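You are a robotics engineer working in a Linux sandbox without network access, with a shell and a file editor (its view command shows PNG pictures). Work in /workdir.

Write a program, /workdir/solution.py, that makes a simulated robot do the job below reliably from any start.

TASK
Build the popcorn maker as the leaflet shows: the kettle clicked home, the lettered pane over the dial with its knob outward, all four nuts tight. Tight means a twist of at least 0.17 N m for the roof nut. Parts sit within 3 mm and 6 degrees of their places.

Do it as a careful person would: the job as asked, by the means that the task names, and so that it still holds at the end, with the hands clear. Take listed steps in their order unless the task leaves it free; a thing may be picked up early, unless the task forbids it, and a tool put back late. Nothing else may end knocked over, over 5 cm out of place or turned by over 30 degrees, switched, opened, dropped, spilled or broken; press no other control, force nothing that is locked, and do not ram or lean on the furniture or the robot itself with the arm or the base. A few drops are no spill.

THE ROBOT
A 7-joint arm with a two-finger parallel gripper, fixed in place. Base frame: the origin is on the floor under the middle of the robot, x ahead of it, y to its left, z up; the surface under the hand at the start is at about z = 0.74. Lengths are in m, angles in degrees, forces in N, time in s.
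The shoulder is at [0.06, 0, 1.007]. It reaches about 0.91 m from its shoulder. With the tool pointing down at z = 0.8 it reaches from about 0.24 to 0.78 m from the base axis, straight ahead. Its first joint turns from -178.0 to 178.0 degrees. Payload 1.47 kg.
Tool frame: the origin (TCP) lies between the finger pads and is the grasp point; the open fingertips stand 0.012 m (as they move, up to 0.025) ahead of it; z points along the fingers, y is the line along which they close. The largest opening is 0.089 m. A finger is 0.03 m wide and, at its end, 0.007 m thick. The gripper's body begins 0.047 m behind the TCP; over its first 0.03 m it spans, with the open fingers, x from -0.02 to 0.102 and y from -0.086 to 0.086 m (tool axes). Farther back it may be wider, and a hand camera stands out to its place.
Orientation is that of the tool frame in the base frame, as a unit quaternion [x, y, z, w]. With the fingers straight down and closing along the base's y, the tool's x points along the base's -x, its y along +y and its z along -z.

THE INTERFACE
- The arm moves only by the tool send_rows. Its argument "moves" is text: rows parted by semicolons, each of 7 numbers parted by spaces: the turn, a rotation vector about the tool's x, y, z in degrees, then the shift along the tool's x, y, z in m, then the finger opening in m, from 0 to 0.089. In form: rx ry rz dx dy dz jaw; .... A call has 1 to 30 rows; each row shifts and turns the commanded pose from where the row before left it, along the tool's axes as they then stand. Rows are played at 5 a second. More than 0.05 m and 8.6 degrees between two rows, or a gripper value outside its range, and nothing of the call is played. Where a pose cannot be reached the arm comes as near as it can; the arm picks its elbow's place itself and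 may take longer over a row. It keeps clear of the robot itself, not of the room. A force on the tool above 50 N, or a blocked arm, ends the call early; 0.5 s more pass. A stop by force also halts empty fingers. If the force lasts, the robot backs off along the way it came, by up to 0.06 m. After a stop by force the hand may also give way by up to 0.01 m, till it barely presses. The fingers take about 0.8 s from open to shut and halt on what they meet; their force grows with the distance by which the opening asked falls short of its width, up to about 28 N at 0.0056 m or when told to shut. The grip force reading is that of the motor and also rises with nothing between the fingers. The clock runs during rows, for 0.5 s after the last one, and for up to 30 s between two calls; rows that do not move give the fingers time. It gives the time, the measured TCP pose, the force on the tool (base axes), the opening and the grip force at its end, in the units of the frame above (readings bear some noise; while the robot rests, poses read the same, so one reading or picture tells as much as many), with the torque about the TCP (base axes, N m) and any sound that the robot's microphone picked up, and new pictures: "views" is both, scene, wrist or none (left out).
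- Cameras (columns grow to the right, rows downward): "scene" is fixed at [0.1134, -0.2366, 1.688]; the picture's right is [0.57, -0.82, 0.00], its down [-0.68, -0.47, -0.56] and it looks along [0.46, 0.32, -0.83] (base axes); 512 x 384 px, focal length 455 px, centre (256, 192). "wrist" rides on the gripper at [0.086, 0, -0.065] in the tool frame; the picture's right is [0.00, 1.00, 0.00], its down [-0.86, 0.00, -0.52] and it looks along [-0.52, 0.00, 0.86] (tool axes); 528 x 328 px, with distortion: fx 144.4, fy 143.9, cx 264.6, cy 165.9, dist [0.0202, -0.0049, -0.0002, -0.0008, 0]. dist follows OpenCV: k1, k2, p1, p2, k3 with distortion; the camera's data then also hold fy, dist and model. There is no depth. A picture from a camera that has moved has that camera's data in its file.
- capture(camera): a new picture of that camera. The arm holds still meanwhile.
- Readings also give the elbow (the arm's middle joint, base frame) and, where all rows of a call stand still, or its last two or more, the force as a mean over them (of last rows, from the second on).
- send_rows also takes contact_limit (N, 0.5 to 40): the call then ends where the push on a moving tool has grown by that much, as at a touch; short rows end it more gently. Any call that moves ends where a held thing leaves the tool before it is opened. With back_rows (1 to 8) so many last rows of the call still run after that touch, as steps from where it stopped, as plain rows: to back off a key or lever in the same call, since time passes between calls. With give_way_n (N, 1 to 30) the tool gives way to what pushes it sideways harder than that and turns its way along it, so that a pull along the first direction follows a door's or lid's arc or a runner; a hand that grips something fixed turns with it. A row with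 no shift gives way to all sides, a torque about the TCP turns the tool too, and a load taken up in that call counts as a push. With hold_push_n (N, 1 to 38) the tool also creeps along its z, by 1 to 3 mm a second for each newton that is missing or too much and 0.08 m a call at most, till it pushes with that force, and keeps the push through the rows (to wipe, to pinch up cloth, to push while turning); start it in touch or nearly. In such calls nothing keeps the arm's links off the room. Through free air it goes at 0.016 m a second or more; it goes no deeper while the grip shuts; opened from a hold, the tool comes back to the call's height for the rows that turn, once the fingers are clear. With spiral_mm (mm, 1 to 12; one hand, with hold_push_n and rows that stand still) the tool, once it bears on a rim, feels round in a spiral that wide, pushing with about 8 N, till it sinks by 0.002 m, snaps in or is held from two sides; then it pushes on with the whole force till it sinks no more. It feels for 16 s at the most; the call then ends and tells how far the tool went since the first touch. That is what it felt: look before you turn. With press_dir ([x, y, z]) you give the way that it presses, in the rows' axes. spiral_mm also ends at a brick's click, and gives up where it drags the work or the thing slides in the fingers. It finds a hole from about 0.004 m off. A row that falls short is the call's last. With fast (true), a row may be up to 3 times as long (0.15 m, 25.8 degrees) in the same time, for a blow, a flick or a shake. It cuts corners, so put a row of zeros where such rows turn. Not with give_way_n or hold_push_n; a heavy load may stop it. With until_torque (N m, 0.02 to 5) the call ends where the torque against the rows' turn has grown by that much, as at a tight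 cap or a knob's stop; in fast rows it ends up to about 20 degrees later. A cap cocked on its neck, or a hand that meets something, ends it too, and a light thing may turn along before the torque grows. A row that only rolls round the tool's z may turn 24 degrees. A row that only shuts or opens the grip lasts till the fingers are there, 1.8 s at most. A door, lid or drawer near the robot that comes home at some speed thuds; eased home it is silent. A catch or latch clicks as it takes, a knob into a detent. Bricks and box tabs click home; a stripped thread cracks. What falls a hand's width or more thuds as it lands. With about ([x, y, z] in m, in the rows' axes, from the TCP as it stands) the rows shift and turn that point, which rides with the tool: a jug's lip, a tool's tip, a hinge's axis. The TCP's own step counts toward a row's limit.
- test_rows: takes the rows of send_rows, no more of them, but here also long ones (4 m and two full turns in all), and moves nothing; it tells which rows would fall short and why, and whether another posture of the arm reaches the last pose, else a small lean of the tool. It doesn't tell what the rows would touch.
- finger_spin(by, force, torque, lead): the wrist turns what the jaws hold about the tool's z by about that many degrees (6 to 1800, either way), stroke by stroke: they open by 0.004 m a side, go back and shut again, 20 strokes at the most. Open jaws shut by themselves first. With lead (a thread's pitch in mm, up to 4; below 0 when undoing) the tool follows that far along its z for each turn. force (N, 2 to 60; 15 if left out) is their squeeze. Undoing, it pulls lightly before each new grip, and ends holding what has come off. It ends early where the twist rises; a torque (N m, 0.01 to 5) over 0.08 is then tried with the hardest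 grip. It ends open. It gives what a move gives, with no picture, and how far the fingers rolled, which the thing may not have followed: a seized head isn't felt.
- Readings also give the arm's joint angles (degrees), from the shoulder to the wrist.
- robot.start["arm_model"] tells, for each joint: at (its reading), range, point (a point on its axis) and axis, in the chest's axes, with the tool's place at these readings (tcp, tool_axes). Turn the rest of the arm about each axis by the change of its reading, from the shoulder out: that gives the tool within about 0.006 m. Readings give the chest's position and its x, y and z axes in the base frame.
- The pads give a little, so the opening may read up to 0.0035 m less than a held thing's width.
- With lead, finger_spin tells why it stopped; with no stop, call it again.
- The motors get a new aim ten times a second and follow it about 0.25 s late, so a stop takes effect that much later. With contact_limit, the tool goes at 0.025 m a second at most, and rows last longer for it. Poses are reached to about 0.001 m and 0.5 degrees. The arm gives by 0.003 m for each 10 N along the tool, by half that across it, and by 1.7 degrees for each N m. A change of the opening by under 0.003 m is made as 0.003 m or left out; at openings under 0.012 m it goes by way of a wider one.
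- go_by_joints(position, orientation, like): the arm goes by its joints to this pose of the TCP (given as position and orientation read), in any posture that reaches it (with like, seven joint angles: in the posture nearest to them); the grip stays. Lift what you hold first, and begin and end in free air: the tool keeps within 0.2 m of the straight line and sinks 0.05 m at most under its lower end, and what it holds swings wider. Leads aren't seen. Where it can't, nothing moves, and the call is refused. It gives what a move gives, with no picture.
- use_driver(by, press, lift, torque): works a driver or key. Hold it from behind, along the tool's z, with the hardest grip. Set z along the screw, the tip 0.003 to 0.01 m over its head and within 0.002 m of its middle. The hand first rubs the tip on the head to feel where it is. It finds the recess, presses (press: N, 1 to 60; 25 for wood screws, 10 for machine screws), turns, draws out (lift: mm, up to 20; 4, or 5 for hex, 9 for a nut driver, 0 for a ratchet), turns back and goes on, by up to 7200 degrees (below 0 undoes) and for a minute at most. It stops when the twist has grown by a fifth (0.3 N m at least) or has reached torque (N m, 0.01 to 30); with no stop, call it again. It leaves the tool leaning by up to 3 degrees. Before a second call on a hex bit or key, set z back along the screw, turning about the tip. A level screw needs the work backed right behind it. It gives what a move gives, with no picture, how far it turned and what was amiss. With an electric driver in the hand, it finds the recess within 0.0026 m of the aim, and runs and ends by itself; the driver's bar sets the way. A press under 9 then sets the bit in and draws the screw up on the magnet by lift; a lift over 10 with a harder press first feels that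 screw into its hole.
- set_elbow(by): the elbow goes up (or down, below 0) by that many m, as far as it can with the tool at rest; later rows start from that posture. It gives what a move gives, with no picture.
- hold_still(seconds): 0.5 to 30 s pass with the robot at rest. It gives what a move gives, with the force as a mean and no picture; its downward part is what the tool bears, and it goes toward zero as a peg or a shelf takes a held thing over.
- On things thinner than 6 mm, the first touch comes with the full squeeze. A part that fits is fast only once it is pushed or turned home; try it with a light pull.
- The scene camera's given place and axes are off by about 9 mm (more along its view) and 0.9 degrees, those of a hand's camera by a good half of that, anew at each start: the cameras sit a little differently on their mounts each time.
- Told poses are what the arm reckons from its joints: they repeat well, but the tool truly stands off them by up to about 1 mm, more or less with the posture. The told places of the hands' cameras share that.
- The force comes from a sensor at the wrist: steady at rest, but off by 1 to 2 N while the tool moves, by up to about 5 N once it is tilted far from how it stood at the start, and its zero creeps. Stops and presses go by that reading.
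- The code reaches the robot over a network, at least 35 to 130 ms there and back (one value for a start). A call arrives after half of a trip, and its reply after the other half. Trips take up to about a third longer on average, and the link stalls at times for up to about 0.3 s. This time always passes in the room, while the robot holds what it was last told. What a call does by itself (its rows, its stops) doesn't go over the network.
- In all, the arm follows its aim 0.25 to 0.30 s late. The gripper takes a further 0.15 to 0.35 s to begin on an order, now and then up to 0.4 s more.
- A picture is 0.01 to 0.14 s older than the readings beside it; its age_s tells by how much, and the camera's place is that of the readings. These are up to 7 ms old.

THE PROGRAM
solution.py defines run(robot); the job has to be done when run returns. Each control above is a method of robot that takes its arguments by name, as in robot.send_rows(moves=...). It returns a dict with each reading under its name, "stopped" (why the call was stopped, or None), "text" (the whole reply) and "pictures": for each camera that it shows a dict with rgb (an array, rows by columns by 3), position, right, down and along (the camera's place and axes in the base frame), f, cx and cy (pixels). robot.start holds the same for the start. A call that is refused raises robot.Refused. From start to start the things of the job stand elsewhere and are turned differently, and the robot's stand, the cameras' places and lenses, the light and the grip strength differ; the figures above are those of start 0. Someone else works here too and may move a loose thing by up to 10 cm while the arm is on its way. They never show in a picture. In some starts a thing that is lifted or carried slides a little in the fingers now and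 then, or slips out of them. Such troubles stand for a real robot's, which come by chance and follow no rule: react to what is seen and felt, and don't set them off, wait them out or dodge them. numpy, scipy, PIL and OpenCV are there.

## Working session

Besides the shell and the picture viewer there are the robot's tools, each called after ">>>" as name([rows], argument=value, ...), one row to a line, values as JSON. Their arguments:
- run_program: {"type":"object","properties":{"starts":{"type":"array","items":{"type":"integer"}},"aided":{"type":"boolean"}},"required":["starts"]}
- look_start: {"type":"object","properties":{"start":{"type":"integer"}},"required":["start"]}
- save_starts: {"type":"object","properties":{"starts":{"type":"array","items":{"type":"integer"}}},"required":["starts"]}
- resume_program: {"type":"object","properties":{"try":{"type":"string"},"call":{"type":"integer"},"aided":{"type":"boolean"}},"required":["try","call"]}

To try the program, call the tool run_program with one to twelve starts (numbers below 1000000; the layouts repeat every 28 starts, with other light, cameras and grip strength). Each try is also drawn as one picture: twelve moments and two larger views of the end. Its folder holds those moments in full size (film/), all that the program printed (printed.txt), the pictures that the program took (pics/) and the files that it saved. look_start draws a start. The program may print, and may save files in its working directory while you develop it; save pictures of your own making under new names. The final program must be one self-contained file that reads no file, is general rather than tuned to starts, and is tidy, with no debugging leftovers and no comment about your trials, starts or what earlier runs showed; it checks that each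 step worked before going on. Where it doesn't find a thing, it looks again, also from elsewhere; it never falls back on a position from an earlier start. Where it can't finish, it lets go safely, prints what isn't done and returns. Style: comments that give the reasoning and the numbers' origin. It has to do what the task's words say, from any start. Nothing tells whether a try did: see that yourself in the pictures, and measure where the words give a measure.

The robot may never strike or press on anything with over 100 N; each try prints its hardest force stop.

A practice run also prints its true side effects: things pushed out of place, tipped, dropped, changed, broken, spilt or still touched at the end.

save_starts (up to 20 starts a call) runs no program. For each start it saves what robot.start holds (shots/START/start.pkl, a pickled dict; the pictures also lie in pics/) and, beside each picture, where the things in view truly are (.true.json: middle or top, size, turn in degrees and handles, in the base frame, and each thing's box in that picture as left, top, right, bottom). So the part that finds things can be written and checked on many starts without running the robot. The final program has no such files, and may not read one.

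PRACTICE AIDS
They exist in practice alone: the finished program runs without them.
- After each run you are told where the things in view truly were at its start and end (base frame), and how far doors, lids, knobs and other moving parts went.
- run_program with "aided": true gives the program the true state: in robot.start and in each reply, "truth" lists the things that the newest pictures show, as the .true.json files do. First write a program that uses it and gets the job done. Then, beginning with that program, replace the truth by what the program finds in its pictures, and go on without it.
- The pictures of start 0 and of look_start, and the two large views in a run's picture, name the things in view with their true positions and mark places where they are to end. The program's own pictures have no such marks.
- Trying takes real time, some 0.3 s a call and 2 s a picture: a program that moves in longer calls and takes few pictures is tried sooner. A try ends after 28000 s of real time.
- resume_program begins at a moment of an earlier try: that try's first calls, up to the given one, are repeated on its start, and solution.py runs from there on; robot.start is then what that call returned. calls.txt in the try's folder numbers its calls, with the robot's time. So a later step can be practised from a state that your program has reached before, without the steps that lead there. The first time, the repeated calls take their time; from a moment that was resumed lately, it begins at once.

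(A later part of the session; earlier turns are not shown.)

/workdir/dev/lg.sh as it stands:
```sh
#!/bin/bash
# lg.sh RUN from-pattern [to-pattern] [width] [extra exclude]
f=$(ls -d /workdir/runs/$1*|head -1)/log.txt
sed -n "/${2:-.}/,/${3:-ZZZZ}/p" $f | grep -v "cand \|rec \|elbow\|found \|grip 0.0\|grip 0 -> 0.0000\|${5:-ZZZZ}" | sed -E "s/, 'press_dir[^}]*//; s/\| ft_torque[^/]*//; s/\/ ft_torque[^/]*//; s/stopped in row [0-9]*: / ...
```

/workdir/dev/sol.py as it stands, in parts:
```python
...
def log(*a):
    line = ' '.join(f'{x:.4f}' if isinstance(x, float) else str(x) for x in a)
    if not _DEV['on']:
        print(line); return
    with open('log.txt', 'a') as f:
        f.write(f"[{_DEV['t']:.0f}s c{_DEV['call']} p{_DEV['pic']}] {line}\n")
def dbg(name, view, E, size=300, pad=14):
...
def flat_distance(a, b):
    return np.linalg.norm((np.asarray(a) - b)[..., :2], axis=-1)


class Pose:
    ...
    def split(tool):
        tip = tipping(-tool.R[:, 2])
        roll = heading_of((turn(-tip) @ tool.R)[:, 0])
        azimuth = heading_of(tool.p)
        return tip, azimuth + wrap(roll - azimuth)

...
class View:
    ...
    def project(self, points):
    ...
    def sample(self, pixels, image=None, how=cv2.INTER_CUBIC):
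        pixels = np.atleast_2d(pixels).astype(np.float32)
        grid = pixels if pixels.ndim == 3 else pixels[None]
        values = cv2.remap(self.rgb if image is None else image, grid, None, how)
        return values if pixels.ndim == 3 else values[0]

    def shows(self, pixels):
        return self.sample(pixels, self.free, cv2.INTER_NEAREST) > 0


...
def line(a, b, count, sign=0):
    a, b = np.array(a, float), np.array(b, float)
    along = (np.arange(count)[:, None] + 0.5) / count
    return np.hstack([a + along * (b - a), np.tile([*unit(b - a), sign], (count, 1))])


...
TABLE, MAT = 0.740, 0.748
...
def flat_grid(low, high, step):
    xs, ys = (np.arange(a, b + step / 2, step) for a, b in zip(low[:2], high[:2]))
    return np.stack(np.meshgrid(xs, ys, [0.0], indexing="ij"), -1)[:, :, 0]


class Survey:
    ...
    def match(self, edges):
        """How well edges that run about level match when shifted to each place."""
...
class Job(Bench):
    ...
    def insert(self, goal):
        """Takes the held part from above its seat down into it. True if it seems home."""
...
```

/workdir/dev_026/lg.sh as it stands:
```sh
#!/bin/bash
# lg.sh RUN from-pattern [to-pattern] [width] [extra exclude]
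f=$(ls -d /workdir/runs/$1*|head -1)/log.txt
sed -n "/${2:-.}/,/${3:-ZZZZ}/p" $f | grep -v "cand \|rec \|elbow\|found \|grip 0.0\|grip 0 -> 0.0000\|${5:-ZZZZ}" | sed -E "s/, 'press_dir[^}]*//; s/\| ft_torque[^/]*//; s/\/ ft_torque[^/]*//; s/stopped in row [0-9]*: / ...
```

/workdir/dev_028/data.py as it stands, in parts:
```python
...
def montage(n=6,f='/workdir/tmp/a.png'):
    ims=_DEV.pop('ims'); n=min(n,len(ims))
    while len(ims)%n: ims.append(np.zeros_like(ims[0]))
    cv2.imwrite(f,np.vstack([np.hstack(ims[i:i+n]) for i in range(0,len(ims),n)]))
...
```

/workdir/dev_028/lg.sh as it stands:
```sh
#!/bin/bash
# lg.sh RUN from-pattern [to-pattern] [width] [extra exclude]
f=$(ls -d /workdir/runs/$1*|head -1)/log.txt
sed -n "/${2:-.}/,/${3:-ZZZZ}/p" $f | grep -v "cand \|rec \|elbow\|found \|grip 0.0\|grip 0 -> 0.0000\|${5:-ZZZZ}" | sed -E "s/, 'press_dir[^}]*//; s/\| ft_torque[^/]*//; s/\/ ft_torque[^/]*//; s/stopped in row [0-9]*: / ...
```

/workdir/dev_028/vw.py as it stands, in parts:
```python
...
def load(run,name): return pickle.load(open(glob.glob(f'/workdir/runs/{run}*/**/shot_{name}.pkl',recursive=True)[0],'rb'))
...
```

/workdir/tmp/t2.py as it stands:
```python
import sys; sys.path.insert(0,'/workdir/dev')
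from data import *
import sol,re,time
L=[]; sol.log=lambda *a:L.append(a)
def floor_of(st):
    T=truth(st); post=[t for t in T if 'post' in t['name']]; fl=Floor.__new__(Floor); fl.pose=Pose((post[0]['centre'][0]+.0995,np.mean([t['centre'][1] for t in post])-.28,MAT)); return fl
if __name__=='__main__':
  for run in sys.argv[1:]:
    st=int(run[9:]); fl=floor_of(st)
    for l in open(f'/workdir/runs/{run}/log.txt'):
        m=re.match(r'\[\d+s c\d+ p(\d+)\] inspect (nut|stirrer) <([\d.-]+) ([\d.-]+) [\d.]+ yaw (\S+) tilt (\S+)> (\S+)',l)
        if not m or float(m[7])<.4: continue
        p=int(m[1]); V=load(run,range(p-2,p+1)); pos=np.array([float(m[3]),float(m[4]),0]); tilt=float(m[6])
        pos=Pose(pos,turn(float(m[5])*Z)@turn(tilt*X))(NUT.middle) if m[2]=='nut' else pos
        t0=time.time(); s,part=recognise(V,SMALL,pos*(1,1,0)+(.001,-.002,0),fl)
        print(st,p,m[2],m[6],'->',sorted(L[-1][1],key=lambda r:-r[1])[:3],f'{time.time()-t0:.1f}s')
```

```bash
cd /workdir; bash dev/lg.sh 029_start223 "=== done 13" ZZZZ 190 "settle\|go_by_j\|pregrasp\|grip 0" | head -80
```

```text
[1043s c572] === done 13 nut
[1058s c579] inspect nut <.5234 -.1884 .748 yaw 0.0 tilt 0.0> 0.69 [-0.8 -3.4 -1.3]
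[1058s c579] plan nut <.5234 -.1884 .748 yaw 0.0 tilt 0.0> 0.46 (<.5234 -.1884 .7819 yaw -60.0 tilt 180.0>, <.689 -.0289 .9551 yaw -1.3 tilt 180.0>)
[1078s c591] held nut like 0.75 0.76 d [-0.7 0.1 -0.7] 1.6 
[1078s c591] base <.6271 .0384 .7962 yaw 178.5 tilt 0.0> q 0.51 [1.6 0.8 0. ] -.2000
[1086s c598] rows 7 cl2 off [1.3 0.8 4.8] <.6921 -.0278 .964 yaw -1.7 tilt 179.8> F [ 2.2 1.2 -0.2] | CONTACT
[1086s c598] nut rests 7.8000
[1103s c599] rows 3 push3 off [-0.2 -0.9 -0.2] <.6919 -.0287 .9638 yaw -1.1 tilt 179.4> F [4. 0. 1.] | / the tool went since the first touch: [.0002, -.0009, -.0002]
[1103s c599] nut rests 7.6000
[1107s c602] held nut like 0.72 0.79 d [-0.1 0.1 -0.9] 4.3 
[1107s c602] base <.6288 .0373 .7962 yaw 178.1 tilt 0.0> q 0.82 [ 1.8 -1. 0. ] -.4200
[1115s c609] rows 7 cl2 off [-0.2 -0.3 6.5] <.6921 -0.03 .9657 yaw -1.9 tilt 179.9> F [-0.4 0. 1. ] | CONTACT
[1115s c609] nut rests 9.5000
[1121s c610] rows 3 push3 off [-0.5 1.4 -1.6] <.6916 -.0286 .9641 yaw -2.3 tilt 179.4> F [0.2 0.8 1.7] | SANK| / the tool went since the first touch: [-.0006, .0015, -.0018]
[1121s c610] nut rests 7.9000
[1124s c613] held nut like 0.7 0.76 d [-0. 0.1 -1.1] 1.8 
[1124s c613] base <.6292 .0371 .7962 yaw 178.0 tilt 0.0> q 0.89 [ 0.3 -0.2 0. ] -.0900
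[1132s c620] rows 7 cl2 off [0.4 0. 6.8] <.6928 -.0304 .9661 yaw -1.9 tilt 179.8> F [-0.3 0.4 0.8] | CONTACT
[1132s c620] nut rests 9.9000
[1138s c621] rows 3 push3 off [-1. 1.6 -1.7] <.6918 -.0288 .9644 yaw -1.9 tilt 179.6> F [0.7 0.6 1.1] | SANK| / the tool went since the first touch: [-.0012, .0016, -.0018]
[1138s c621] nut rests 8.2000
[1140s c622] MISHAP the nut does not go home
[1142s c624] held nut like 0.71 0.8 d [-1. 0.1 -2.1] 1.7 
[1147s c626] held nut like 0.73 0.85 SLID d [-0.6 0.8 -2. ] .0000 
[1151s c628] rows 9 cl3 off [-0.2 0.1 8.6] <.4208 -.3509 .7757 yaw -45.2 tilt 179.8> F [0. 0.4 0.8] | CONTACT
[1174s c640] inspect nut <.4193 -.3507 0.74 yaw -0.0 tilt 0.0> 0.63 [-0.5 -0.8 1.3]
[1174s c640] plan nut <.4193 -.3507 0.74 yaw -0.0 tilt 0.0> 0.45 (<.4193 -.3507 .7739 yaw -45.0 tilt 180.0>, <.6919 -.0301 .9551 yaw -2.0 tilt 180.0>)
[1194s c650] held nut like 0.79 0.79 d [-0.2 0.1 -0.3] 1.3 
[1194s c650] base <.6291 .037 .7962 yaw 178.1 tilt 0.0> q 0.79 [-0.1 -0. 0. ] .0800
[1202s c657] rows 7 cl2 off [0.4 1.7 4.6] <.6926 -.029 .9619 yaw -1.6 tilt 179.7> F [-0.7 2.9 -1. ] | CONTACT
[1202s c657] nut rests 7.7000
[1205s c658] rows 3 push3 off [-0.1 -0.1 0. ] <.6925 -.0291 .9619 yaw -2.2 tilt 179.7> F [-0.2 1. 1.5] | SANK| / the tool went since the first touch: [0.0, 0.0, 0.0]
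[1205s c658] nut rests 7.7000
[1208s c661] held nut like 0.75 0.76 d [-0.3 0. -0.5] 1.2 
[1208s c661] base <.6291 .0373 .7962 yaw 178.2 tilt 0.0> q 0.83 [-0. 0.3 0. ] .1100
[1213s c665] rows 7 cl2 off [0.1 0.9 5.1] <.6926 -.0289 .9623 yaw -1.6 tilt 179.8> F [-1.4 1. 1.8] | CONTACT
[1213s c665] nut rests 8.1000
[1219s c666] rows 3 push3 off [-0.3 -0.1 0. ] <.6923 -.029 .9623 yaw -2.2 tilt 179.3> F [0.2 0.6 1.4] | SANK| / the tool went since the first touch: [-.0003, 0.0, 0.0]
[1219s c666] nut rests 8.1000
[1222s c669] held nut like 0.77 0.78 d [ 0.1 0.1 -0.4] 1.0000 
[1222s c669] base <.629 .0367 .7962 yaw 178.0 tilt 0.0> q 0.8 [-0.2 -0.6 0. ] -.1600
[1230s c676] rows 7 cl2 off [0.6 0.6 5.1] <.6926 -.0293 .9623 yaw -2.1 tilt 179.8> F [-0.2 0.6 0.9] | CONTACT
[1230s c676] nut rests 8.1000
[1235s c677] rows 3 push3 off [0. 0. 0.] <.6926 -.0293 .9623 yaw -2.2 tilt 179.8> F [0.1 0.8 1.2] | SANK| / the tool went since the first touch: [.0001, 0.0, 0.0]
[1235s c677] nut rests 8.1000
[1236s c678] MISHAP the nut does not go home
[1239s c680] held nut like 0.77 0.81 d [-0.8 0.2 -1.3] 0.7 
[1244s c682] held nut like 0.81 0.84 d [-0.6 0.8 -1.3] -0.5 
[1247s c684] rows 9 cl3 off [ 0.3 -0.4 10.8] <.4207 -.3508 .7737 yaw -45.0 tilt 180.0> F [-0.1 0.3 1.4] | CONTACT
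[1278s c708] MISHAP the base was not found
[1344s c737] inspect nut <.4191 -.3513 0.74 yaw -0.0 tilt 0.0> 0.67 [ 3.2 -2.9 -1.3]
[1344s c737] plan nut <.4191 -.3513 0.74 yaw -0.0 tilt 0.0> 0.45 (<.4191 -.3513 .7739 yaw -45.0 tilt 180.0>, <.6917 -.0305 .9551 yaw -2.0 tilt 180.0>)
[1364s c747] held nut like 0.76 0.77 d [0.1 0. 0.1] 1.1 
[1364s c747] base <.6292 .0358 .7962 yaw 178.0 tilt 0.0> q 0.78 [ 0.2 -0.9 0. ] -.0500
[1372s c754] rows 7 cl2 off [-0.2 -0.1 6.1] <.6915 -.0317 .9643 yaw -2.1 tilt 179.9> F [-0.7 0. 1. ] | CONTACT
[1372s c754] nut rests 9.0000
[1377s c755] rows 3 push3 off [ 0.3 2.2 -2.2] <.6918 -.0295 .9621 yaw -1.9 tilt 179.7> F [0. 0.3 1.5] | SANK| / the tool went since the first touch: [.0001, .0022, -.002]
[1377s c755] nut rests 6.8000
[1440s c756] finger_spin {'by': 1440, 'lead': 1.0, 'torque': 0.25, 'force': 15} <.6915 -.0298 .9601 yaw 177.9 tilt 179.1> F [-0.7 0.2 0.6] | / fingers rolled: 1080.0 / strokes: 7
[1503s c757] finger_spin {'by': 1440, 'lead': 1.0, 'torque': 0.25, 'force': 15} <.6922 -0.03 .9581 yaw -172.0 tilt 178.6> F [-0.7 0.3 0.1] | / fingers rolled: 890.0 / strokes: 6
[1536s c758] finger_spin {'by': 1440, 'lead': 1.0, 'torque': 0.25, 'force': 15} <.6911 -.0299 .9574 yaw 32.5 tilt 179.1> F [-0.6 0.2 0.6] | the twist at the wrist rose to the torque asked fo
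[1546s c764] rows 10 cl2 off [0.6 0.2 4.7] <.6933 -.0324 .9632 yaw 32.5 tilt 179.9> F [-0.6 0.4 1. ] | CONTACT
[1546s c764] touch -.3000
[1548s c765] === done 14 nut
[1564s c772] inspect nut <.4364 .2022 0.74 yaw 0.0 tilt 0.0> 0.71 [-0.7 -1.5 0. ]
[1564s c772] plan nut <.4364 .2022 0.74 yaw 0.0 tilt 0.0> 0.45 (<.4364 .2022 .7739 yaw 30.0 tilt 180.0>, <.5619 -.0268 .9551 yaw -2.0 tilt 180.0>)
[1584s c783] held nut like 0.7 0.72 d [-0.2 0.1 -0.3] 1.2 
[1584s c783] base <.6283 .0345 .7962 yaw 178.0 tilt 0.0> q 0.66 [-0.9 -1.4 0. ] .0700
[1591s c789] rows 7 cl2 off [0.8 0.9 3. ] <.562 -.0273 .9624 yaw -2.1 tilt 180.0> F [-0.5 0.7 0.6] | CONTACT
[1591s c789] nut rests 7.3000
[1597s c790] rows 3 push3 off [ 0.1 0. -0.1] <.5621 -.0273 .9623 yaw -2.2 tilt 179.7> F [-0.2 0.3 0.7] | SANK| / the tool went since the first touch: [.0002, 0.0, 0.0]
[1597s c790] nut rests 7.2000
[1661s c791] finger_spin {'by': 1440, 'lead': 1.0, 'torque': 0.25, 'force': 15} <.5615 -.0277 .9599 yaw -152.8 tilt 178.9> F [-0.6 0.3 0.2] | / fingers rolled: 1050.0 / strokes: 7
[1724s c792] finger_spin {'by': 1440, 'lead': 1.0, 'torque': 0.25, 'force': 15} <.5616 -.0275 .9566 yaw -153.2 tilt 179.2> F [-1.3 -0.2 0.5] | / fingers rolled: 900.0 / strokes: 6
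[1759s c793] finger_spin {'by': 1440, 'lead': 1.0, 'torque': 0.25, 'force': 15} <.5619 -.0274 .9555 yaw 9.9 tilt 178.9> F [-0.8 -0.1 0.4] | the twist at the wrist rose to the torque asked fo
[1768s c799] rows 9 cl2 off [ 0.2 -0.2 4.9] <.562 -.0309 .9634 yaw 9.9 tilt 179.8> F [-0.9 -0.3 1.1] | CONTACT
[1768s c799] touch -.1000
[1770s c800] === done 15 nut
[1786s c807] inspect nut <.3783 .2982 .7524 yaw 6.8 tilt 90.0> 0.61 [-2. -2.2 3.4]
[1786s c807] plan nut <.3783 .2982 .7524 yaw 6.8 tilt 90.0> 6.12 (<.3817 .2694 .7705 yaw -83.2 tilt 141.0>, <.3845 .3925 .769 yaw 105.0 tilt 129.0>)
```

```bash
cd /workdir; bash dev/lg.sh 029_start223 "=== done 15" ZZZZ 190 "settle\|go_by_j\|grip 0" | head -24; echo; bash dev/lg.sh 029_start214 "=== done 16" ZZZZ 190 "settle\|go_by_j\|pregrasp\|grip 0" | head -22; echo;  bash dev/lg.sh 029_start209 "=== done 16" ZZZZ 190 "settle\|go_by_j\|grip 0" | head -50
```

```text
[1770s c800] === done 15 nut
[1786s c807] inspect nut <.3783 .2982 .7524 yaw 6.8 tilt 90.0> 0.61 [-2. -2.2 3.4]
[1786s c807] plan nut <.3783 .2982 .7524 yaw 6.8 tilt 90.0> 6.12 (<.3817 .2694 .7705 yaw -83.2 tilt 141.0>, <.3845 .3925 .769 yaw 105.0 tilt 129.0>)
[1791s c809] pregrasp nut 0.81 [ 0.2 -0.5 0. ]
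[1808s c818] held nut like 0.56 0.59 d [-0.4 0.3 -1.3] -0.6 
[1812s c820] rows 9 cl3 off [-0. 0.4 10.3] <.3844 .3932 .7688 yaw 104.8 tilt 129.2> F [-0.7 -0.5 1. ] | CONTACT
[1832s c829] inspect nut <.379 .4106 .758 yaw 0.0 tilt 180.0> 0.69 [-1.1 0.2 -0.2]
[1832s c829] plan nut <.379 .4106 .758 yaw 135.0 tilt 180.0> inf None
[1832s c829] plan nut <.379 .4106 .758 yaw 135.0 tilt 180.0> 5.29 (<.3864 .418 .7704 yaw 45.0 tilt 155.0>, <.5105 .3452 .778 yaw -57.6 tilt 130.0>)
[1839s c831] pregrasp nut 0.76 [-3.4 -1.9 0. ]
[1854s c839] held nut like 0.46 0.52 d [ 0.3 0.1 -5.8] -17.9 
[1856s c841] rows 9 cl3 off [ 0.7 -0.4 22.7] <.5113 .345 .7905 yaw -57.8 tilt 130.1> F [-0.3 -1.1 1. ] | CONTACT
[1877s c850] inspect nut <.521 .3207 .7604 yaw -147.4 tilt 90.0> 0.5 [ -4.7 -1.2 -14.6]
[1877s c850] plan nut <.521 .3207 .7604 yaw -147.4 tilt 90.0> 5.76 (<.5053 .3451 .7785 yaw 122.6 tilt 141.0>, <.5026 .3348 .777 yaw -15.0 tilt 129.0>)
[1888s c853] pregrasp nut 0.62 [-2.3 2.2 0. ]
[1891s c855] rows 9 cl4 off [ 0.7 1.2 13.5] <.5037 .3485 .792 yaw 123.1 tilt 141.0> F [ 1.5 -0.5 -1.9] | CONTACT
[1891s c855] MISHAP the fingers met something on their way to the nut
[1912s c865] inspect nut <.5205 .3206 .7604 yaw -148.6 tilt 90.0> 0.53 [ 2. -2.2 0. ]
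[1912s c865] plan nut <.5205 .3206 .7604 yaw -148.6 tilt 90.0> 9.75 (<.5054 .3453 .7785 yaw 121.4 tilt 141.0>, <.5026 .3348 .777 yaw -15.0 tilt 129.0>)
[1923s c868] pregrasp nut 0.64 [-2.1 1.8 0. ]
[1926s c870] rows 9 cl4 off [ 1.2 0.4 13.9] <.5046 .3475 .7924 yaw 121.3 tilt 141.1> F [ 1.4 -0.4 -1.5] | CONTACT
[1926s c870] MISHAP the fingers met something on their way to the nut
[1955s c892] MISHAP the base was not found
[1986s c914] MISHAP the base was not found

[1646s c665] === done 16 nut
[1661s c672] inspect nut <.4078 .0704 0.74 yaw 0.0 tilt 0.0> 0.72 [0.4 0.7 0. ]
[1661s c672] plan nut <.4078 .0704 0.74 yaw 0.0 tilt 0.0> 0.45 (<.4078 .0704 .7739 yaw 30.0 tilt 180.0>, <.6909 .1042 .9571 yaw 4.0 tilt 180.0>)
[1681s c683] held nut like 0.77 0.8 d [ 0.1 -0. 0. ] 2.3 
[1681s c683] base <.6042 .0749 .7982 yaw 154.2 tilt 0.0> q 0.72 [0.2 0.7 0. ] .2300
[1686s c687] rows 7 cl2 off [ 0.1 -0.8 3. ] <.6911 .1044 .9635 yaw 4.0 tilt 179.5> F [ 1.1 1.7 -3.2] | CONTACT
[1686s c687] nut rests 6.0000
[1708s c688] finger_spin {'by': 1440, 'lead': 1.0, 'torque': 0.25, 'force': 15} <.6887 .1041 .9636 yaw 24.1 tilt 179.8> F [-0.7 0.8 -0.7] | the grip shut on nothing | / heard: thud / fingers
[1710s c689] finger_spin {'by': -1440, 'lead': -1.0, 'torque': 0.5, 'force': 15} <.6887 .1041 .9636 yaw 24.1 tilt 179.8> F [-0.5 0.9 -0.6] | the jaws are shut, and hold nothing | / fingers r
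[1712s c690] finger_spin {'by': -1440, 'lead': -1.0, 'torque': 0.5, 'force': 15} <.6887 .1041 .9636 yaw 24.1 tilt 179.8> F [-0.7 0.8 -0.6] | the jaws are shut, and hold nothing | / fingers r
[1714s c691] finger_spin {'by': -1440, 'lead': -1.0, 'torque': 0.5, 'force': 15} <.6887 .1041 .9636 yaw 24.1 tilt 179.8> F [-0.7 0.8 -0.7] | the jaws are shut, and hold nothing | / fingers r
[1716s c692] finger_spin {'by': -1440, 'lead': -1.0, 'torque': 0.5, 'force': 15} <.6887 .1041 .9636 yaw 24.1 tilt 179.8> F [-0.8 0.8 -0.7] | the jaws are shut, and hold nothing | / fingers r
[1716s c692] MISHAP a nut does not screw down
[1735s c702] inspect nut <.4217 .0627 .7524 yaw -87.2 tilt 90.0> 0.03 [ 5.1 -7.8 3.4]
[1785s c728] inspect nut <.7671 .1479 .745 yaw 90.7 tilt 35.4> 0.68 [0.4 0.3 1.4]
[1785s c728] plan nut <.7671 .1479 .745 yaw 90.7 tilt 35.4> inf None
[1785s c728] plan nut <.7671 .1479 .745 yaw 90.7 tilt 35.4> inf None
[1785s c728] MISHAP the nut cannot be taken so that it fits
[1840s c757] inspect nut <.7671 .1481 .745 yaw 90.6 tilt 34.9> 0.69 [0.3 0.7 1.1]
[1840s c757] plan nut <.7671 .1481 .745 yaw 90.6 tilt 34.9> inf None
[1840s c757] plan nut <.7671 .1481 .745 yaw 90.6 tilt 34.9> inf None
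[1840s c757] MISHAP the nut cannot be taken so that it fits

[1950s c789] === done 16 nut
[1965s c796] inspect nut <.4643 .3288 .7524 yaw 5.1 tilt 90.0> 0.59 [ 0. -0.2 0. ]
[1965s c796] plan nut <.4643 .3288 .7524 yaw 5.1 tilt 90.0> inf None
[1965s c796] plan nut <.4643 .3288 .7524 yaw 5.1 tilt 90.0> inf None
[1965s c796] MISHAP the nut cannot be taken so that it fits
[1987s c806] inspect nut <.4641 .3285 .7524 yaw 6.3 tilt 90.0> 0.6 [ 0. -0.3 0. ]
[1987s c806] plan nut <.4641 .3285 .7524 yaw 6.3 tilt 90.0> inf None
[1987s c806] plan nut <.4641 .3285 .7524 yaw 6.3 tilt 90.0> inf None
[1987s c806] MISHAP the nut cannot be taken so that it fits
[2044s c835] inspect nut <.4635 .3284 .7524 yaw 9.5 tilt 90.0> 0.6 [-0.7 1.9 3.4]
[2044s c835] plan nut <.4635 .3284 .7524 yaw 9.5 tilt 90.0> inf None
[2044s c835] plan nut <.4635 .3284 .7524 yaw 9.5 tilt 90.0> inf None
[2044s c835] MISHAP the nut cannot be taken so that it fits
[2100s c864] inspect nut <.4639 .3289 .7524 yaw 7.6 tilt 90.0> 0.62 [ 0.6 -0.2 0. ]
[2100s c864] plan nut <.4639 .3289 .7524 yaw 7.6 tilt 90.0> inf None
[2100s c864] plan nut <.4639 .3289 .7524 yaw 7.6 tilt 90.0> inf None
[2100s c864] MISHAP the nut cannot be taken so that it fits
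[2156s c893] inspect nut <.4634 .329 .7524 yaw 10.9 tilt 90.0> 0.59 [0.6 1.8 3.4]
[2156s c893] plan nut <.4634 .329 .7524 yaw 10.9 tilt 90.0> inf None
[2156s c893] plan nut <.4634 .329 .7524 yaw 10.9 tilt 90.0> inf None
[2156s c893] MISHAP the nut cannot be taken so that it fits
```

```bash
cd /workdir; bash dev/lg.sh 029_start211 "=== done 10" "MISHAP no side" 200 "go_by_j\|pane <.*\] \[" | head -40; grep -h "left the tool" runs/029_start211/log.txt | cut -c1-500
```

```text
[767s c435] === done 10 side pane
[889s c498] MISHAP no side pane was found
[671s c379 p79]   rows 19 {} off [   6.5 -111.8    7. ] <0.6329 -0.0083 1.0823 yaw -25.7 tilt 178.4> gap 0.0000 F [-0.2 -0.5 -0.1] | stopped in row 14: the held thing left the tool; the commanded pose is now the measured on | ft_torque: [0.04, -0.05, 0.01] / heard: thud
```

```bash
cd /workdir; python3 - <<'E'
import glob,re
n=0
for f in sorted(glob.glob('runs/02[5-9]_*/log.txt')):
    if '028_' in f: continue
    n+=1; L=open(f).read().split('\n'); plan=None; g=None
    for i,l in enumerate(L):
        if '] plan ' in l and 'None' not in l: plan=l
        if 'grip 0 ->' in l: g=l
        if 'left the tool' in l or 'SLID' in l or ('gauge' in l and abs(float(l.split()[-2]))>4):
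            m=re.search(r'plan ([a-z ]+) <(\S+) (\S+)',plan); pos=re.search(r'<(\S+) (\S+) (\S+)',l)
            t=lambda l:int(l[1:l.index('s')])
            print(f[5:17],m[1],'from',m[2][:5],m[3][:5],'t',t(l),'+',t(l)-t(g),('OUT at '+' '.join(pos.groups())+(' thud' if 'thud' in l else '')) if 'left' in l else 'slid '+(l.split('d [')[1].split(']')[0] if 'SLID' in l else ' '.join(l.split()[-2:])))
print(n)
E
```

```text
025_start112 catcher from 0.639 0.286 t 120 + 3 OUT at 0.6669 0.2429 0.9572
025_start112 catcher from 0.683 0.310 t 220 + 7 slid  0.2 -0.  -3.6
025_start114 catcher from 0.634 0.104 t 126 + 5 slid  0.2  0.  -1.6
025_start114 post from 0.521 0.184 t 470 + 4 OUT at 0.5824 0.0747 1.0819 thud
025_start114 post from 0.540 0.144 t 562 + 18 slid -0.9 -0.4 -2.7
025_start121 catcher from 0.625 0.291 t 126 + 6 slid -0.3 -0.2 -2.3
025_start121 post from 0.523 0.334 t 570 + 25 slid -1.3 -0.2 -0.5
026_start114 catcher from 0.634 0.104 t 134 + 5 slid  0.3 -0.  -1.8
026_start114 post from 0.522 0.115 t 589 + 5 slid -2.  -0.1 -0.1
026_start114 roof from 0.662 0.309 t 965 + 2 OUT at 0.6630 0.3097 0.8270
026_start114 nut from 0.472 0.189 t 1059 + 7 slid 0.1 0.  2.7
026_start114 nut from 0.467 -0.15 t 1102 + 4 OUT at 0.5844 -0.0717 1.0207 thud
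026_start117 catcher from 0.591 0.198 t 124 + 6 slid  0.3 -0.  -1.6
026_start118 catcher from 0.657 0.101 t 226 + 5 slid  0.6  0.2 -1.4
026_start118 kettle from 0.701 -0.18 t 270 + 2 OUT at 0.7010 -0.1861 0.8276
026_start118 kettle from 0.701 -0.18 t 271 + 3 OUT at 0.7008 -0.1861 0.8284
026_start118 post from 0.523 0.325 t 516 + 3 OUT at 0.5232 0.3252 1.0539
026_start118 roof from 0.668 0.274 t 1065 + 5 slid  0.1 -0.  -3.2
026_start123 catcher from 0.671 0.206 t 128 + 5 slid  0.3 -0.  -1.3
026_start123 side pane from 0.598 -0.32 t 787 + 12 OUT at 0.6421 -0.1964 1.0580
026_start124 kettle from 0.743 -0.15 t 324 + 6 slid -1.9 -0.1 -4.8
026_start124 lid from 0.588 -0.14 t 432 + 2 OUT at 0.5901 -0.1493 0.8128
026_start138 catcher from 0.727 0.261 t 135 + 7 slid  0.7  0.1 -1. 
026_start138 post from 0.572 0.405 t 394 + 6 slid -0.2  0.  -1.4
026_start138 side pane from 0.714 -0.22 t 639 + 16 slid -4.4000 -0.1400
026_start138 lettered pane from 0.584 -0.22 t 771 + 16 slid -6.7000 -0.1600
027_start141 post from 0.523 0.325 t 340 + 5 slid  0.8 -0.2 -2.9
027_start141 side pane from 0.599 -0.38 t 761 + 22 slid -4.9000 -0.0000
027_start146 catcher from 0.709 0.114 t 182 + 7 slid  0.2  0.  -1.7
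027_start147 catcher from 0.679 0.347 t 241 + 8 slid  0.6 -0.  -1.4
027_start151 catcher from 0.671 0.206 t 178 + 5 slid  0.4  0.1 -3. 
027_start151 kettle from 0.767 -0.18 t 234 + 7 slid 0.9 0.2 2.2
027_start151 post from 0.522 0.374 t 429 + 6 slid -0.4 -0.2 -2.6
027_start151 side pane from 0.728 -0.33 t 659 + 23 slid -4.8000 1.3300
027_start153 catcher from 0.652 0.204 t 128 + 5 slid  0.5  0.1 -1.6
027_start153 kettle from 0.727 -0.11 t 175 + 3 OUT at 0.7100 -0.1038 1.0039 thud
027_start153 nut from 0.468 0.220 t 923 + 7 OUT at 0.4920 0.3011 1.0170 thud
027_start153 nut from 0.384 0.236 t 1643 + 5 slid 0.6 0.  0.8
027_start153 nut from 0.437 0.228 t 2024 + 335 slid  -0.1  -0.1 -17.2
027_start153 nut from 0.437 0.228 t 2038 + 349 slid   5.2   0.9 -19.8
027_start156 catcher from 0.613 0.267 t 125 + 5 slid  0.7 -0.2 -1.3
027_start156 post from 0.523 0.475 t 295 + 8 slid  0.8  0.1 -2.2
027_start156 lid from 0.459 -0.39 t 402 + 7 slid -0.1 -0.  -5.5
027_start156 post from 0.522 0.405 t 446 + 5 slid  0.1 -0.1 -1. 
027_start156 side pane from 0.598 -0.22 t 853 + 28 slid -5.7000 0.1600
027_start156 lettered pane from 0.534 -0.22 t 924 + 20 slid -5.6000 0.1900
027_start157 catcher from 0.603 0.219 t 213 + 7 slid  0.8 -0.2 -4.3
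027_start160 catcher from 0.643 0.313 t 103 + 5 slid  0.8  0.1 -1.6
027_start163 catcher from 0.677 0.210 t 176 + 5 slid  0.6  0.  -1.5
027_start163 kettle from 0.711 -0.16 t 235 + 5 slid -0.4 -0.2  1.3
027_start165 post from 0.522 0.285 t 494 + 6 slid -0.4  0.2 -2.7
027_start165 post from 0.522 0.215 t 543 + 5 slid  0.1  0.3 -2.6
027_start165 side pane from 0.729 -0.27 t 622 + 22 slid -6.9000 0.7700
029_start199 catcher from 0.706 0.206 t 262 + 7 slid  0.1  0.2 -1.6
029_start199 lid from 0.610 -0.17 t 428 + 8 slid -1.  -0.7 -0.8
029_start202 catcher from 0.709 0.114 t 285 + 7 slid  0.1 -0.1 -1.5
029_start202 nut from 0.349 -0.41 t 1179 + 8 slid   0.3   0.3 -10.7
029_start203 catcher from 0.679 0.347 t 261 + 7 slid  0.3  0.1 -1.3
029_start203 post from 0.523 0.524 t 523 + 7 slid -0.5 -0.4 -3.7
029_start203 side pane from 0.599 -0.18 t 961 + 24 slid -4.9000 0.2400
029_start204 catcher from 0.677 0.211 t 211 + 5 slid  0.7 -0.  -1.6
029_start204 post from 0.522 0.425 t 436 + 6 slid  0.5 -0.1 -1.1
029_start204 lettered pane from 0.534 -0.27 t 928 + 22 slid -5.1000 -0.2100
029_start206 catcher from 0.677 0.209 t 184 + 5 slid  0.5  0.  -1.4
029_start209 post from 0.522 0.285 t 637 + 5 OUT at 0.6390 0.0644 1.0827 thud
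029_start209 roof from 0.647 0.384 t 1140 + 3 OUT at 0.6436 0.3825 0.9674
029_start210 catcher from 0.677 0.110 t 149 + 5 slid  0.3  0.1 -1.5
029_start211 catcher from 0.677 0.211 t 144 + 5 slid  0.4 -0.1 -1.8
029_start211 post from 0.522 0.355 t 417 + 5 slid -0.8  0.2 -1.6
029_start211 post from 0.522 0.286 t 470 + 6 slid -0.5 -0.2 -2.7
029_start211 side pane from 0.663 -0.27 t 671 + 5 OUT at 0.6329 -0.0083 1.0823 thud
029_start215 catcher from 0.676 0.209 t 245 + 5 slid  0.3 -0.  -1. 
029_start218 post from 0.522 0.284 t 529 + 5 slid  -0.3  -0.3 -19.6
029_start218 side pane from 0.662 -0.27 t 728 + 22 slid -4.3000 -0.6800
029_start218 lettered pane from 0.533 -0.28 t 873 + 15 slid -19.4000 0.1800
029_start218 roof from 0.669 0.374 t 939 + 4 OUT at 0.6467 0.2205 1.0059 thud
029_start223 kettle from 0.753 -0.16 t 265 + 5 slid -0.4  0.1 -3.8
029_start223 post from 0.520 0.282 t 566 + 6 slid -0.5  0.  -3. 
029_start223 nut from 0.523 -0.18 t 1147 + 75 slid -0.6  0.8 -2. 
36
```

View /workdir/runs/029_start211/film.png

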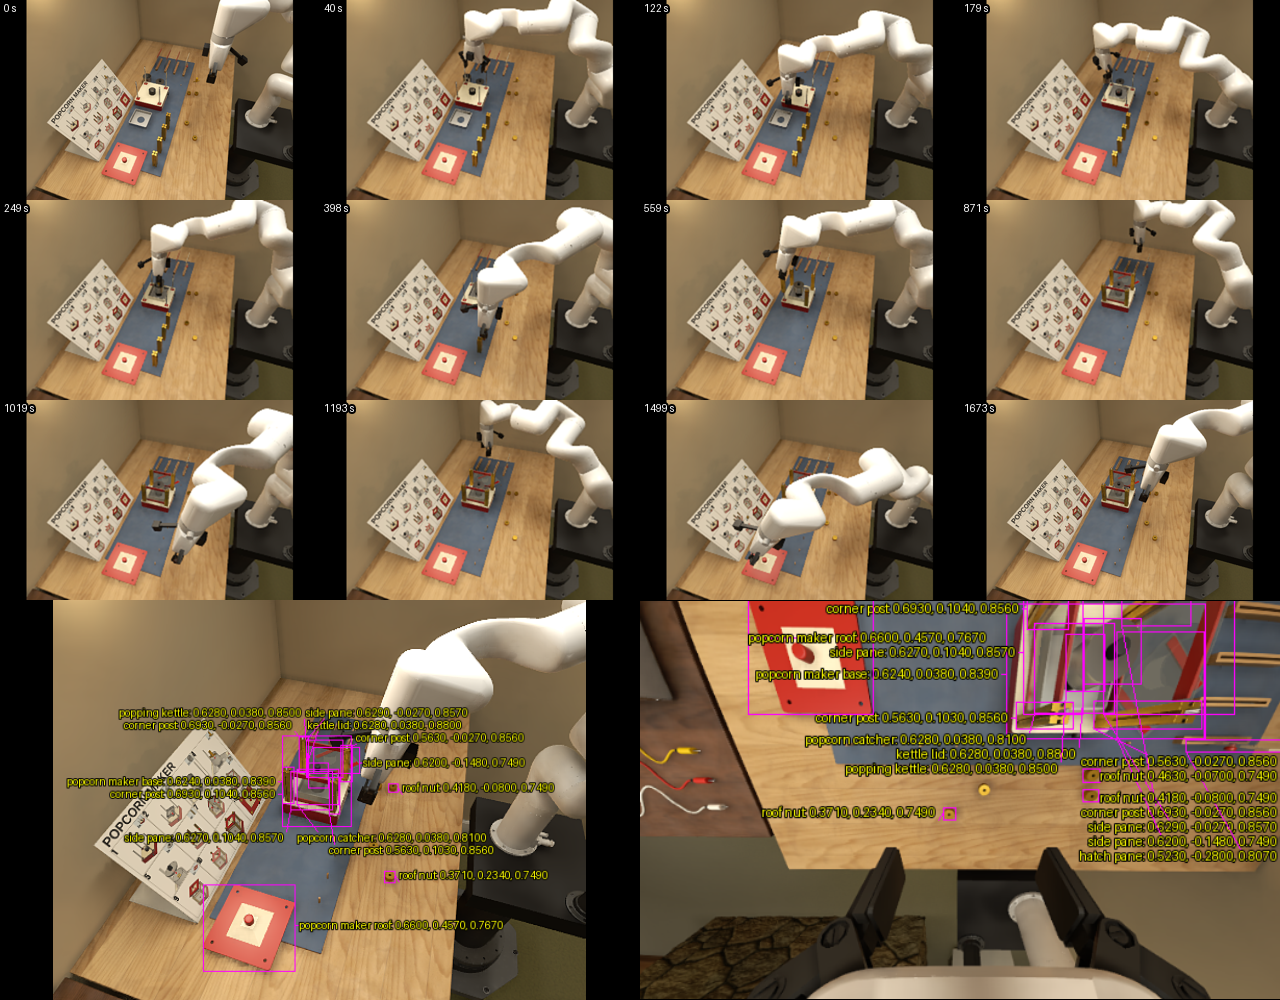

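```bash
cd /workdir; for r in 025_start114 026_start118 029_start209 026_start123 029_start218 027_start153; do echo == $r; grep -A400 "left the tool" runs/$r/log.txt | awk '/left the tool/{print; k=0; next} /inspect|\] +pane </{if(k<2)print; k++}' | sed -E 's/rows ([0-9]+) [^<]*/rows \1 /; s/gap.*stopped in row ([0-9]+).*/row \1/' | cut -c1-130 | head -7; done; grep -B12 "left the tool" runs/026_start123/log.txt | cut -c1-170 | tail -8;  grep -B4 "left the tool" runs/029_start211/log.txt | cut -c1-170
```

```text
== 025_start114
[470s c262 p60]   rows 15 <0.5824 0.0747 1.0819 yaw 0.5 tilt 168.2> row 8
[485s c272 p63] inspect post <0.5161 0.1753 0.7480 yaw -2.5 tilt 0.0> 0.0800 [-6.5 -9.8  0. ]
[508s c291 p71]    pane <0.5979 -0.3776 0.7480 yaw 90.0 tilt 4.9> [0.55, 0.17] [0.   0.33]
== 026_start118
[270s c134 p45]   rows 5 <0.7010 -0.1861 0.8276 yaw -45.0 tilt 179.7> row 5
[271s c135 p45]   rows 30 <0.7008 -0.1861 0.8284 yaw -45.0 tilt 179.7> row 1
[299s c158 p53]    pane <0.5990 -0.3805 0.7480 yaw 89.5 tilt 3.0> [0.72, 0.09] [0.   0.13]
[299s c158 p53]    pane <0.5330 -0.3797 0.7480 yaw 89.9 tilt 2.8> [0.0, 0.09] [0.08 0.  ]
[516s c273 p76]   rows 15 <0.5232 0.3252 1.0539 yaw 0.2 tilt 179.7> row 5
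[530s c283 p79] inspect post <0.5230 0.3250 0.7480 yaw 16.7 tilt 0.0> 0.7700 [-0.3  0.   0. ]
[592s c319 p86] inspect post <0.5230 0.2549 0.7480 yaw -0.3 tilt 0.0> 0.8000 [-0.4  0.1  0. ]
== 029_start209
[637s c342 p91]   rows 15 <0.6390 0.0644 1.0827 yaw 0.7 tilt 167.9> row 11
[651s c352 p94] inspect post <0.4611 0.3228 0.7580 yaw 60.6 tilt 90.0> 0.1100 [ -8.    7.6 -52. ]
[674s c371 p102]    pane <0.6641 -0.2805 0.7480 yaw 89.1 tilt 3.8> [0.0, 0.19] [0.2 0. ]
[1140s c622 p136]   rows 15 <0.6436 0.3825 0.9674 yaw 11.9 tilt 167.9> row 4
[1157s c632 p139] inspect roof <0.6476 0.3883 0.7480 yaw 88.1 tilt 0.0> 0.8600 [-0.2  4.7  0. ]
[1209s c664 p145] inspect nut <0.4636 0.3288 0.7524 yaw 9.9 tilt 90.0> 0.6200 [0.1 1.6 3.4]
== 026_start123
[787s c483 p87]   rows 14 <0.6421 -0.1964 1.0580 yaw -91.1 tilt 178.8> row 6
[844s c516 p99]    pane <0.5991 -0.3307 0.7480 yaw 89.9 tilt 1.7> [0.0, 0.0] [0. 0.]
[844s c516 p99]    pane <0.7284 -0.3300 0.7480 yaw 89.9 tilt 3.6> [0.0, 0.0] [0. 0.]
== 029_start218
[939s c556 p102]   rows 15 <0.6467 0.2205 1.0059 yaw 14.0 tilt 167.7> row 9
[956s c566 p105] inspect roof <0.6655 0.3677 0.7480 yaw -1.7 tilt 0.0> 0.1100 [-3.1 -7.2  0. ]
[1024s c604 p120] inspect roof <0.6643 0.2846 0.7480 yaw 88.0 tilt 0.0> 0.7900 [ 0.2 -1.5  0. ]
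== 027_start153
[175s c96 p30]   rows 13 <0.7100 -0.1038 1.0039 yaw -14.6 tilt 179.9> row 6
[192s c106 p33] inspect kettle <0.7272 -0.1133 0.7480 yaw 0.0 tilt 0.0> 0.7000 [-1.  -0.4  0. ]
[241s c139 p39] inspect stirrer <0.5271 -0.0957 0.7480 yaw 106.0 tilt 0.0> 0.6500 [-0.2 -0.2  0. ]
[923s c537 p101]   rows 30 <0.4920 0.3011 1.0170 yaw 24.9 tilt 131.2> row 28
[942s c547 p104] inspect nut <0.4584 0.2203 0.7458 yaw 105.0 tilt 41.4> 0.0200 [ 5.2 -0.3  0.1]
[993s c573 p115] inspect nut <0.4013 0.2918 0.7400 yaw -0.0 tilt 0.0> 0.8200 [-0.5 -0.2  0. ]
[780s c476 p86]   held side pane TRUE [ -0.9  -0.1 -29.8] tilt 0 vs 0
[780s c476 p86]   base <0.6357 -0.0114 0.7979 yaw 179.3 tilt 0.0> q 0.7100 [ 0.4 -0.1  0. ] -0.0200
[782s c478 p86]   missed <0.7004 -0.0299 1.0615 yaw -90.7 tilt 180.0> [0.0005 0.0025 0.0043] [ 0.4093 -0.2456  0.0419] [7.2, 44.0, -25.1, 39.3, 17.8, 99.0, 82.2]
[783s c479 p86]   missed <0.7004 -0.0299 1.0615 yaw -90.7 tilt 180.0> [-0.0005  0.0022  0.0043] [ 0.3288 -0.1641  0.366 ] [7.4, 43.5, -25.1, 40.2, 17.6, 98.6, 81.7]
[784s c480 p86]   missed <0.7004 -0.0299 1.0615 yaw -90.7 tilt 180.0> [0.0003 0.0023 0.0043] [ 0.2443 -0.7309  0.0419] [8.0, 42.8, -25.4, 41.7, 17.4, 97.4, 81.9]
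[784s c480 p86] MISHAP the arm does not reach a pose
[785s c482 p87]   held side pane TRUE [ -0.7   6.9 -31.7] tilt 7 vs 1
[787s c483 p87]   rows 14 {} off [ 43.7 133.6 176.3] <0.6421 -0.1964 1.0580 yaw -91.1 tilt 178.8> gap 0.0000 F [ 0.1  0.3 -0.3] | stopped in row 6: the held thing left th
[656s c371 p79]    pane <0.6636 -0.2793 0.7480 yaw 90.5 tilt 4.9> [0.55, 0.42] [0.   0.67]
[656s c371 p79] plan side pane <0.6636 -0.2793 0.7480 yaw 90.5 tilt 4.9> 0.6300 (<0.6542 -0.2794 0.8581 yaw -89.5 tilt 175.1>, <0.6262 0.1035 0.9081 yaw 0.6 tilt 180.0>)
[664s c376 p79]   settle 1 [-0.37 -0.22  0.  ]
[666s c377 p79]   grip 0 -> 0.0033 25.3000 [-0.4 -0.2 -0.3]
[671s c379 p79]   rows 19 {} off [   6.5 -111.8    7. ] <0.6329 -0.0083 1.0823 yaw -25.7 tilt 178.4> gap 0.0000 F [-0.2 -0.5 -0.1] | stopped in row 14: the held thing lef
```

```bash
cd /workdir; cat > tmp/v4.py <<'E'
import sys; sys.path.insert(0,'/workdir/dev'); sys.path.insert(0,'/workdir/tmp')
from t2 import *
run='029_start223'
def pn(run,pat,k=0):
    return [int(re.match(r'\[\d+s c\d+ p(\d+)\]',l)[1]) for l in open(f'/workdir/runs/{run}/log.txt') if re.search(pat,l)][k]
a=pn(run,'inspect nut <0.521'); V=load(run,range(a-2,a+1)); fl=floor_of(223); print(fl.pose)
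for v in V:
    dbg('peg',v,np.vstack([line((.523,y,MAT),(.523,y,MAT+.02),3) for y in (.285,.355)]),size=400,pad=25)
V=load('028_start185',[84,85,185])
for v in V: dbg('peg',v,line((.523,-.16,MAT),(.523,-.16,MAT+.02),3),size=400,pad=25)
montage(3)
E
python3 tmp/v4.py
```

```text
<0.6225 0.0400 0.7480 yaw 0.0 tilt 0.0>
```

View /workdir/tmp/a.png

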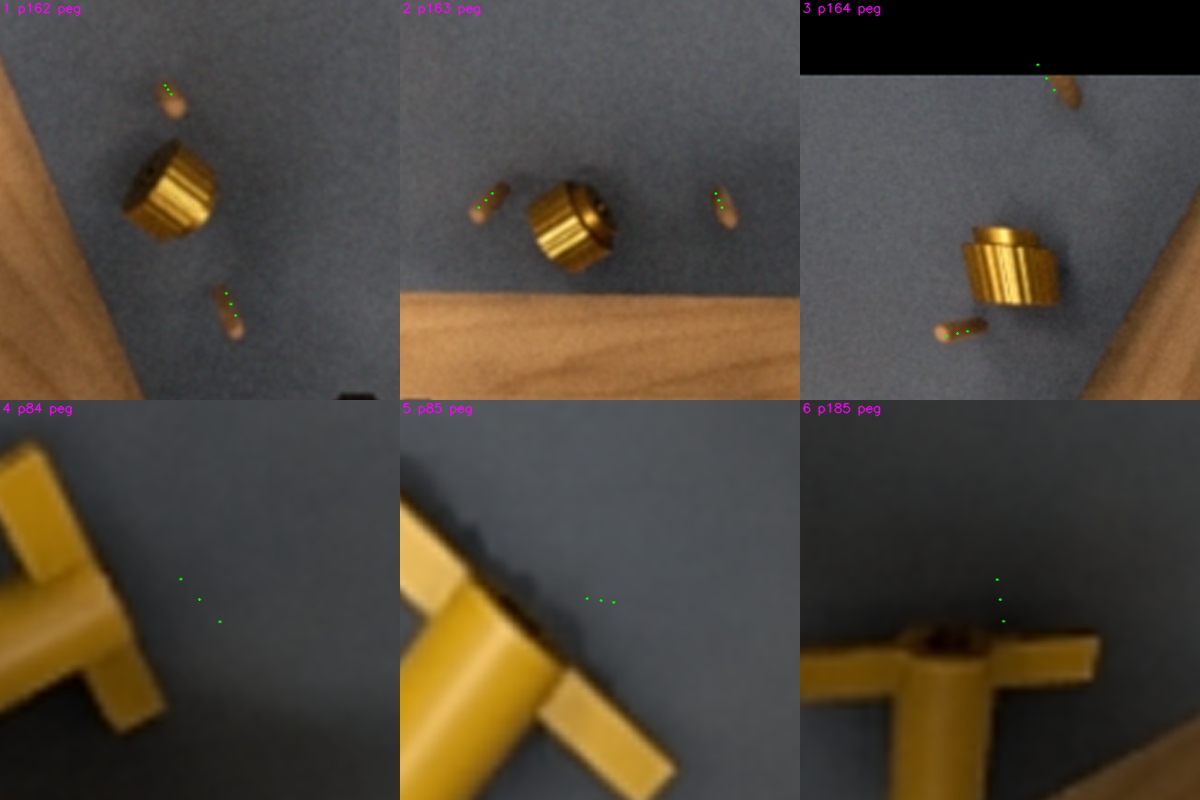

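```bash
cd /workdir; cat > tmp/v5.py <<'E'
import sys; sys.path.insert(0,'/workdir/dev'); sys.path.insert(0,'/workdir/tmp')
from t2 import *
V=load('028_start185',[84,85])
from scipy.optimize import least_squares
r=least_squares(lambda p:np.concatenate([V[0].project(p)-(286,124),V[1].project(p)-(184,60)]),[.52,-.13,.76]); print(r.x,r.fun, floor_of(185).pose)
ims=[]
for run in ('029_start209','029_start214'):
    meta=[json.loads(l) for l in open(f'/workdir/runs/{run}/pics.txt')]
    ns=[m['n'] for m in meta if m['tag']=='survey'][-24:]
    V=load(run,ns); fl=floor_of(int(run[9:])); print(fl.pose)
    g=flat_grid((-.40,-.56),(.2,.56),.001)+fl.pose.p+.008*Z
    tot=0;cnt=1e-6
    for v in V:
        px=v.project(g); w=v.shows(px)/(0.02+(flat_distance(g,v.camera.p))**2)**6
        tot=tot+v.sample(px)*w[...,None]; cnt=cnt+w
    ims.append((tot/cnt[...,None])[::-1,::-1,::-1].clip(0,255).astype(np.uint8))
cv2.imwrite('/workdir/tmp/a.png',np.vstack(ims))
E
python3 tmp/v5.py
```

```text
[ 0.5279 -0.1249  0.7556] [ 0.3143 -0.386  -0.2359  0.4389] <0.6225 0.0400 0.7480 yaw 0.0 tilt 0.0>
<0.6225 0.0400 0.7480 yaw 0.0 tilt 0.0>
<0.6225 0.0900 0.7480 yaw 0.0 tilt 0.0>
```

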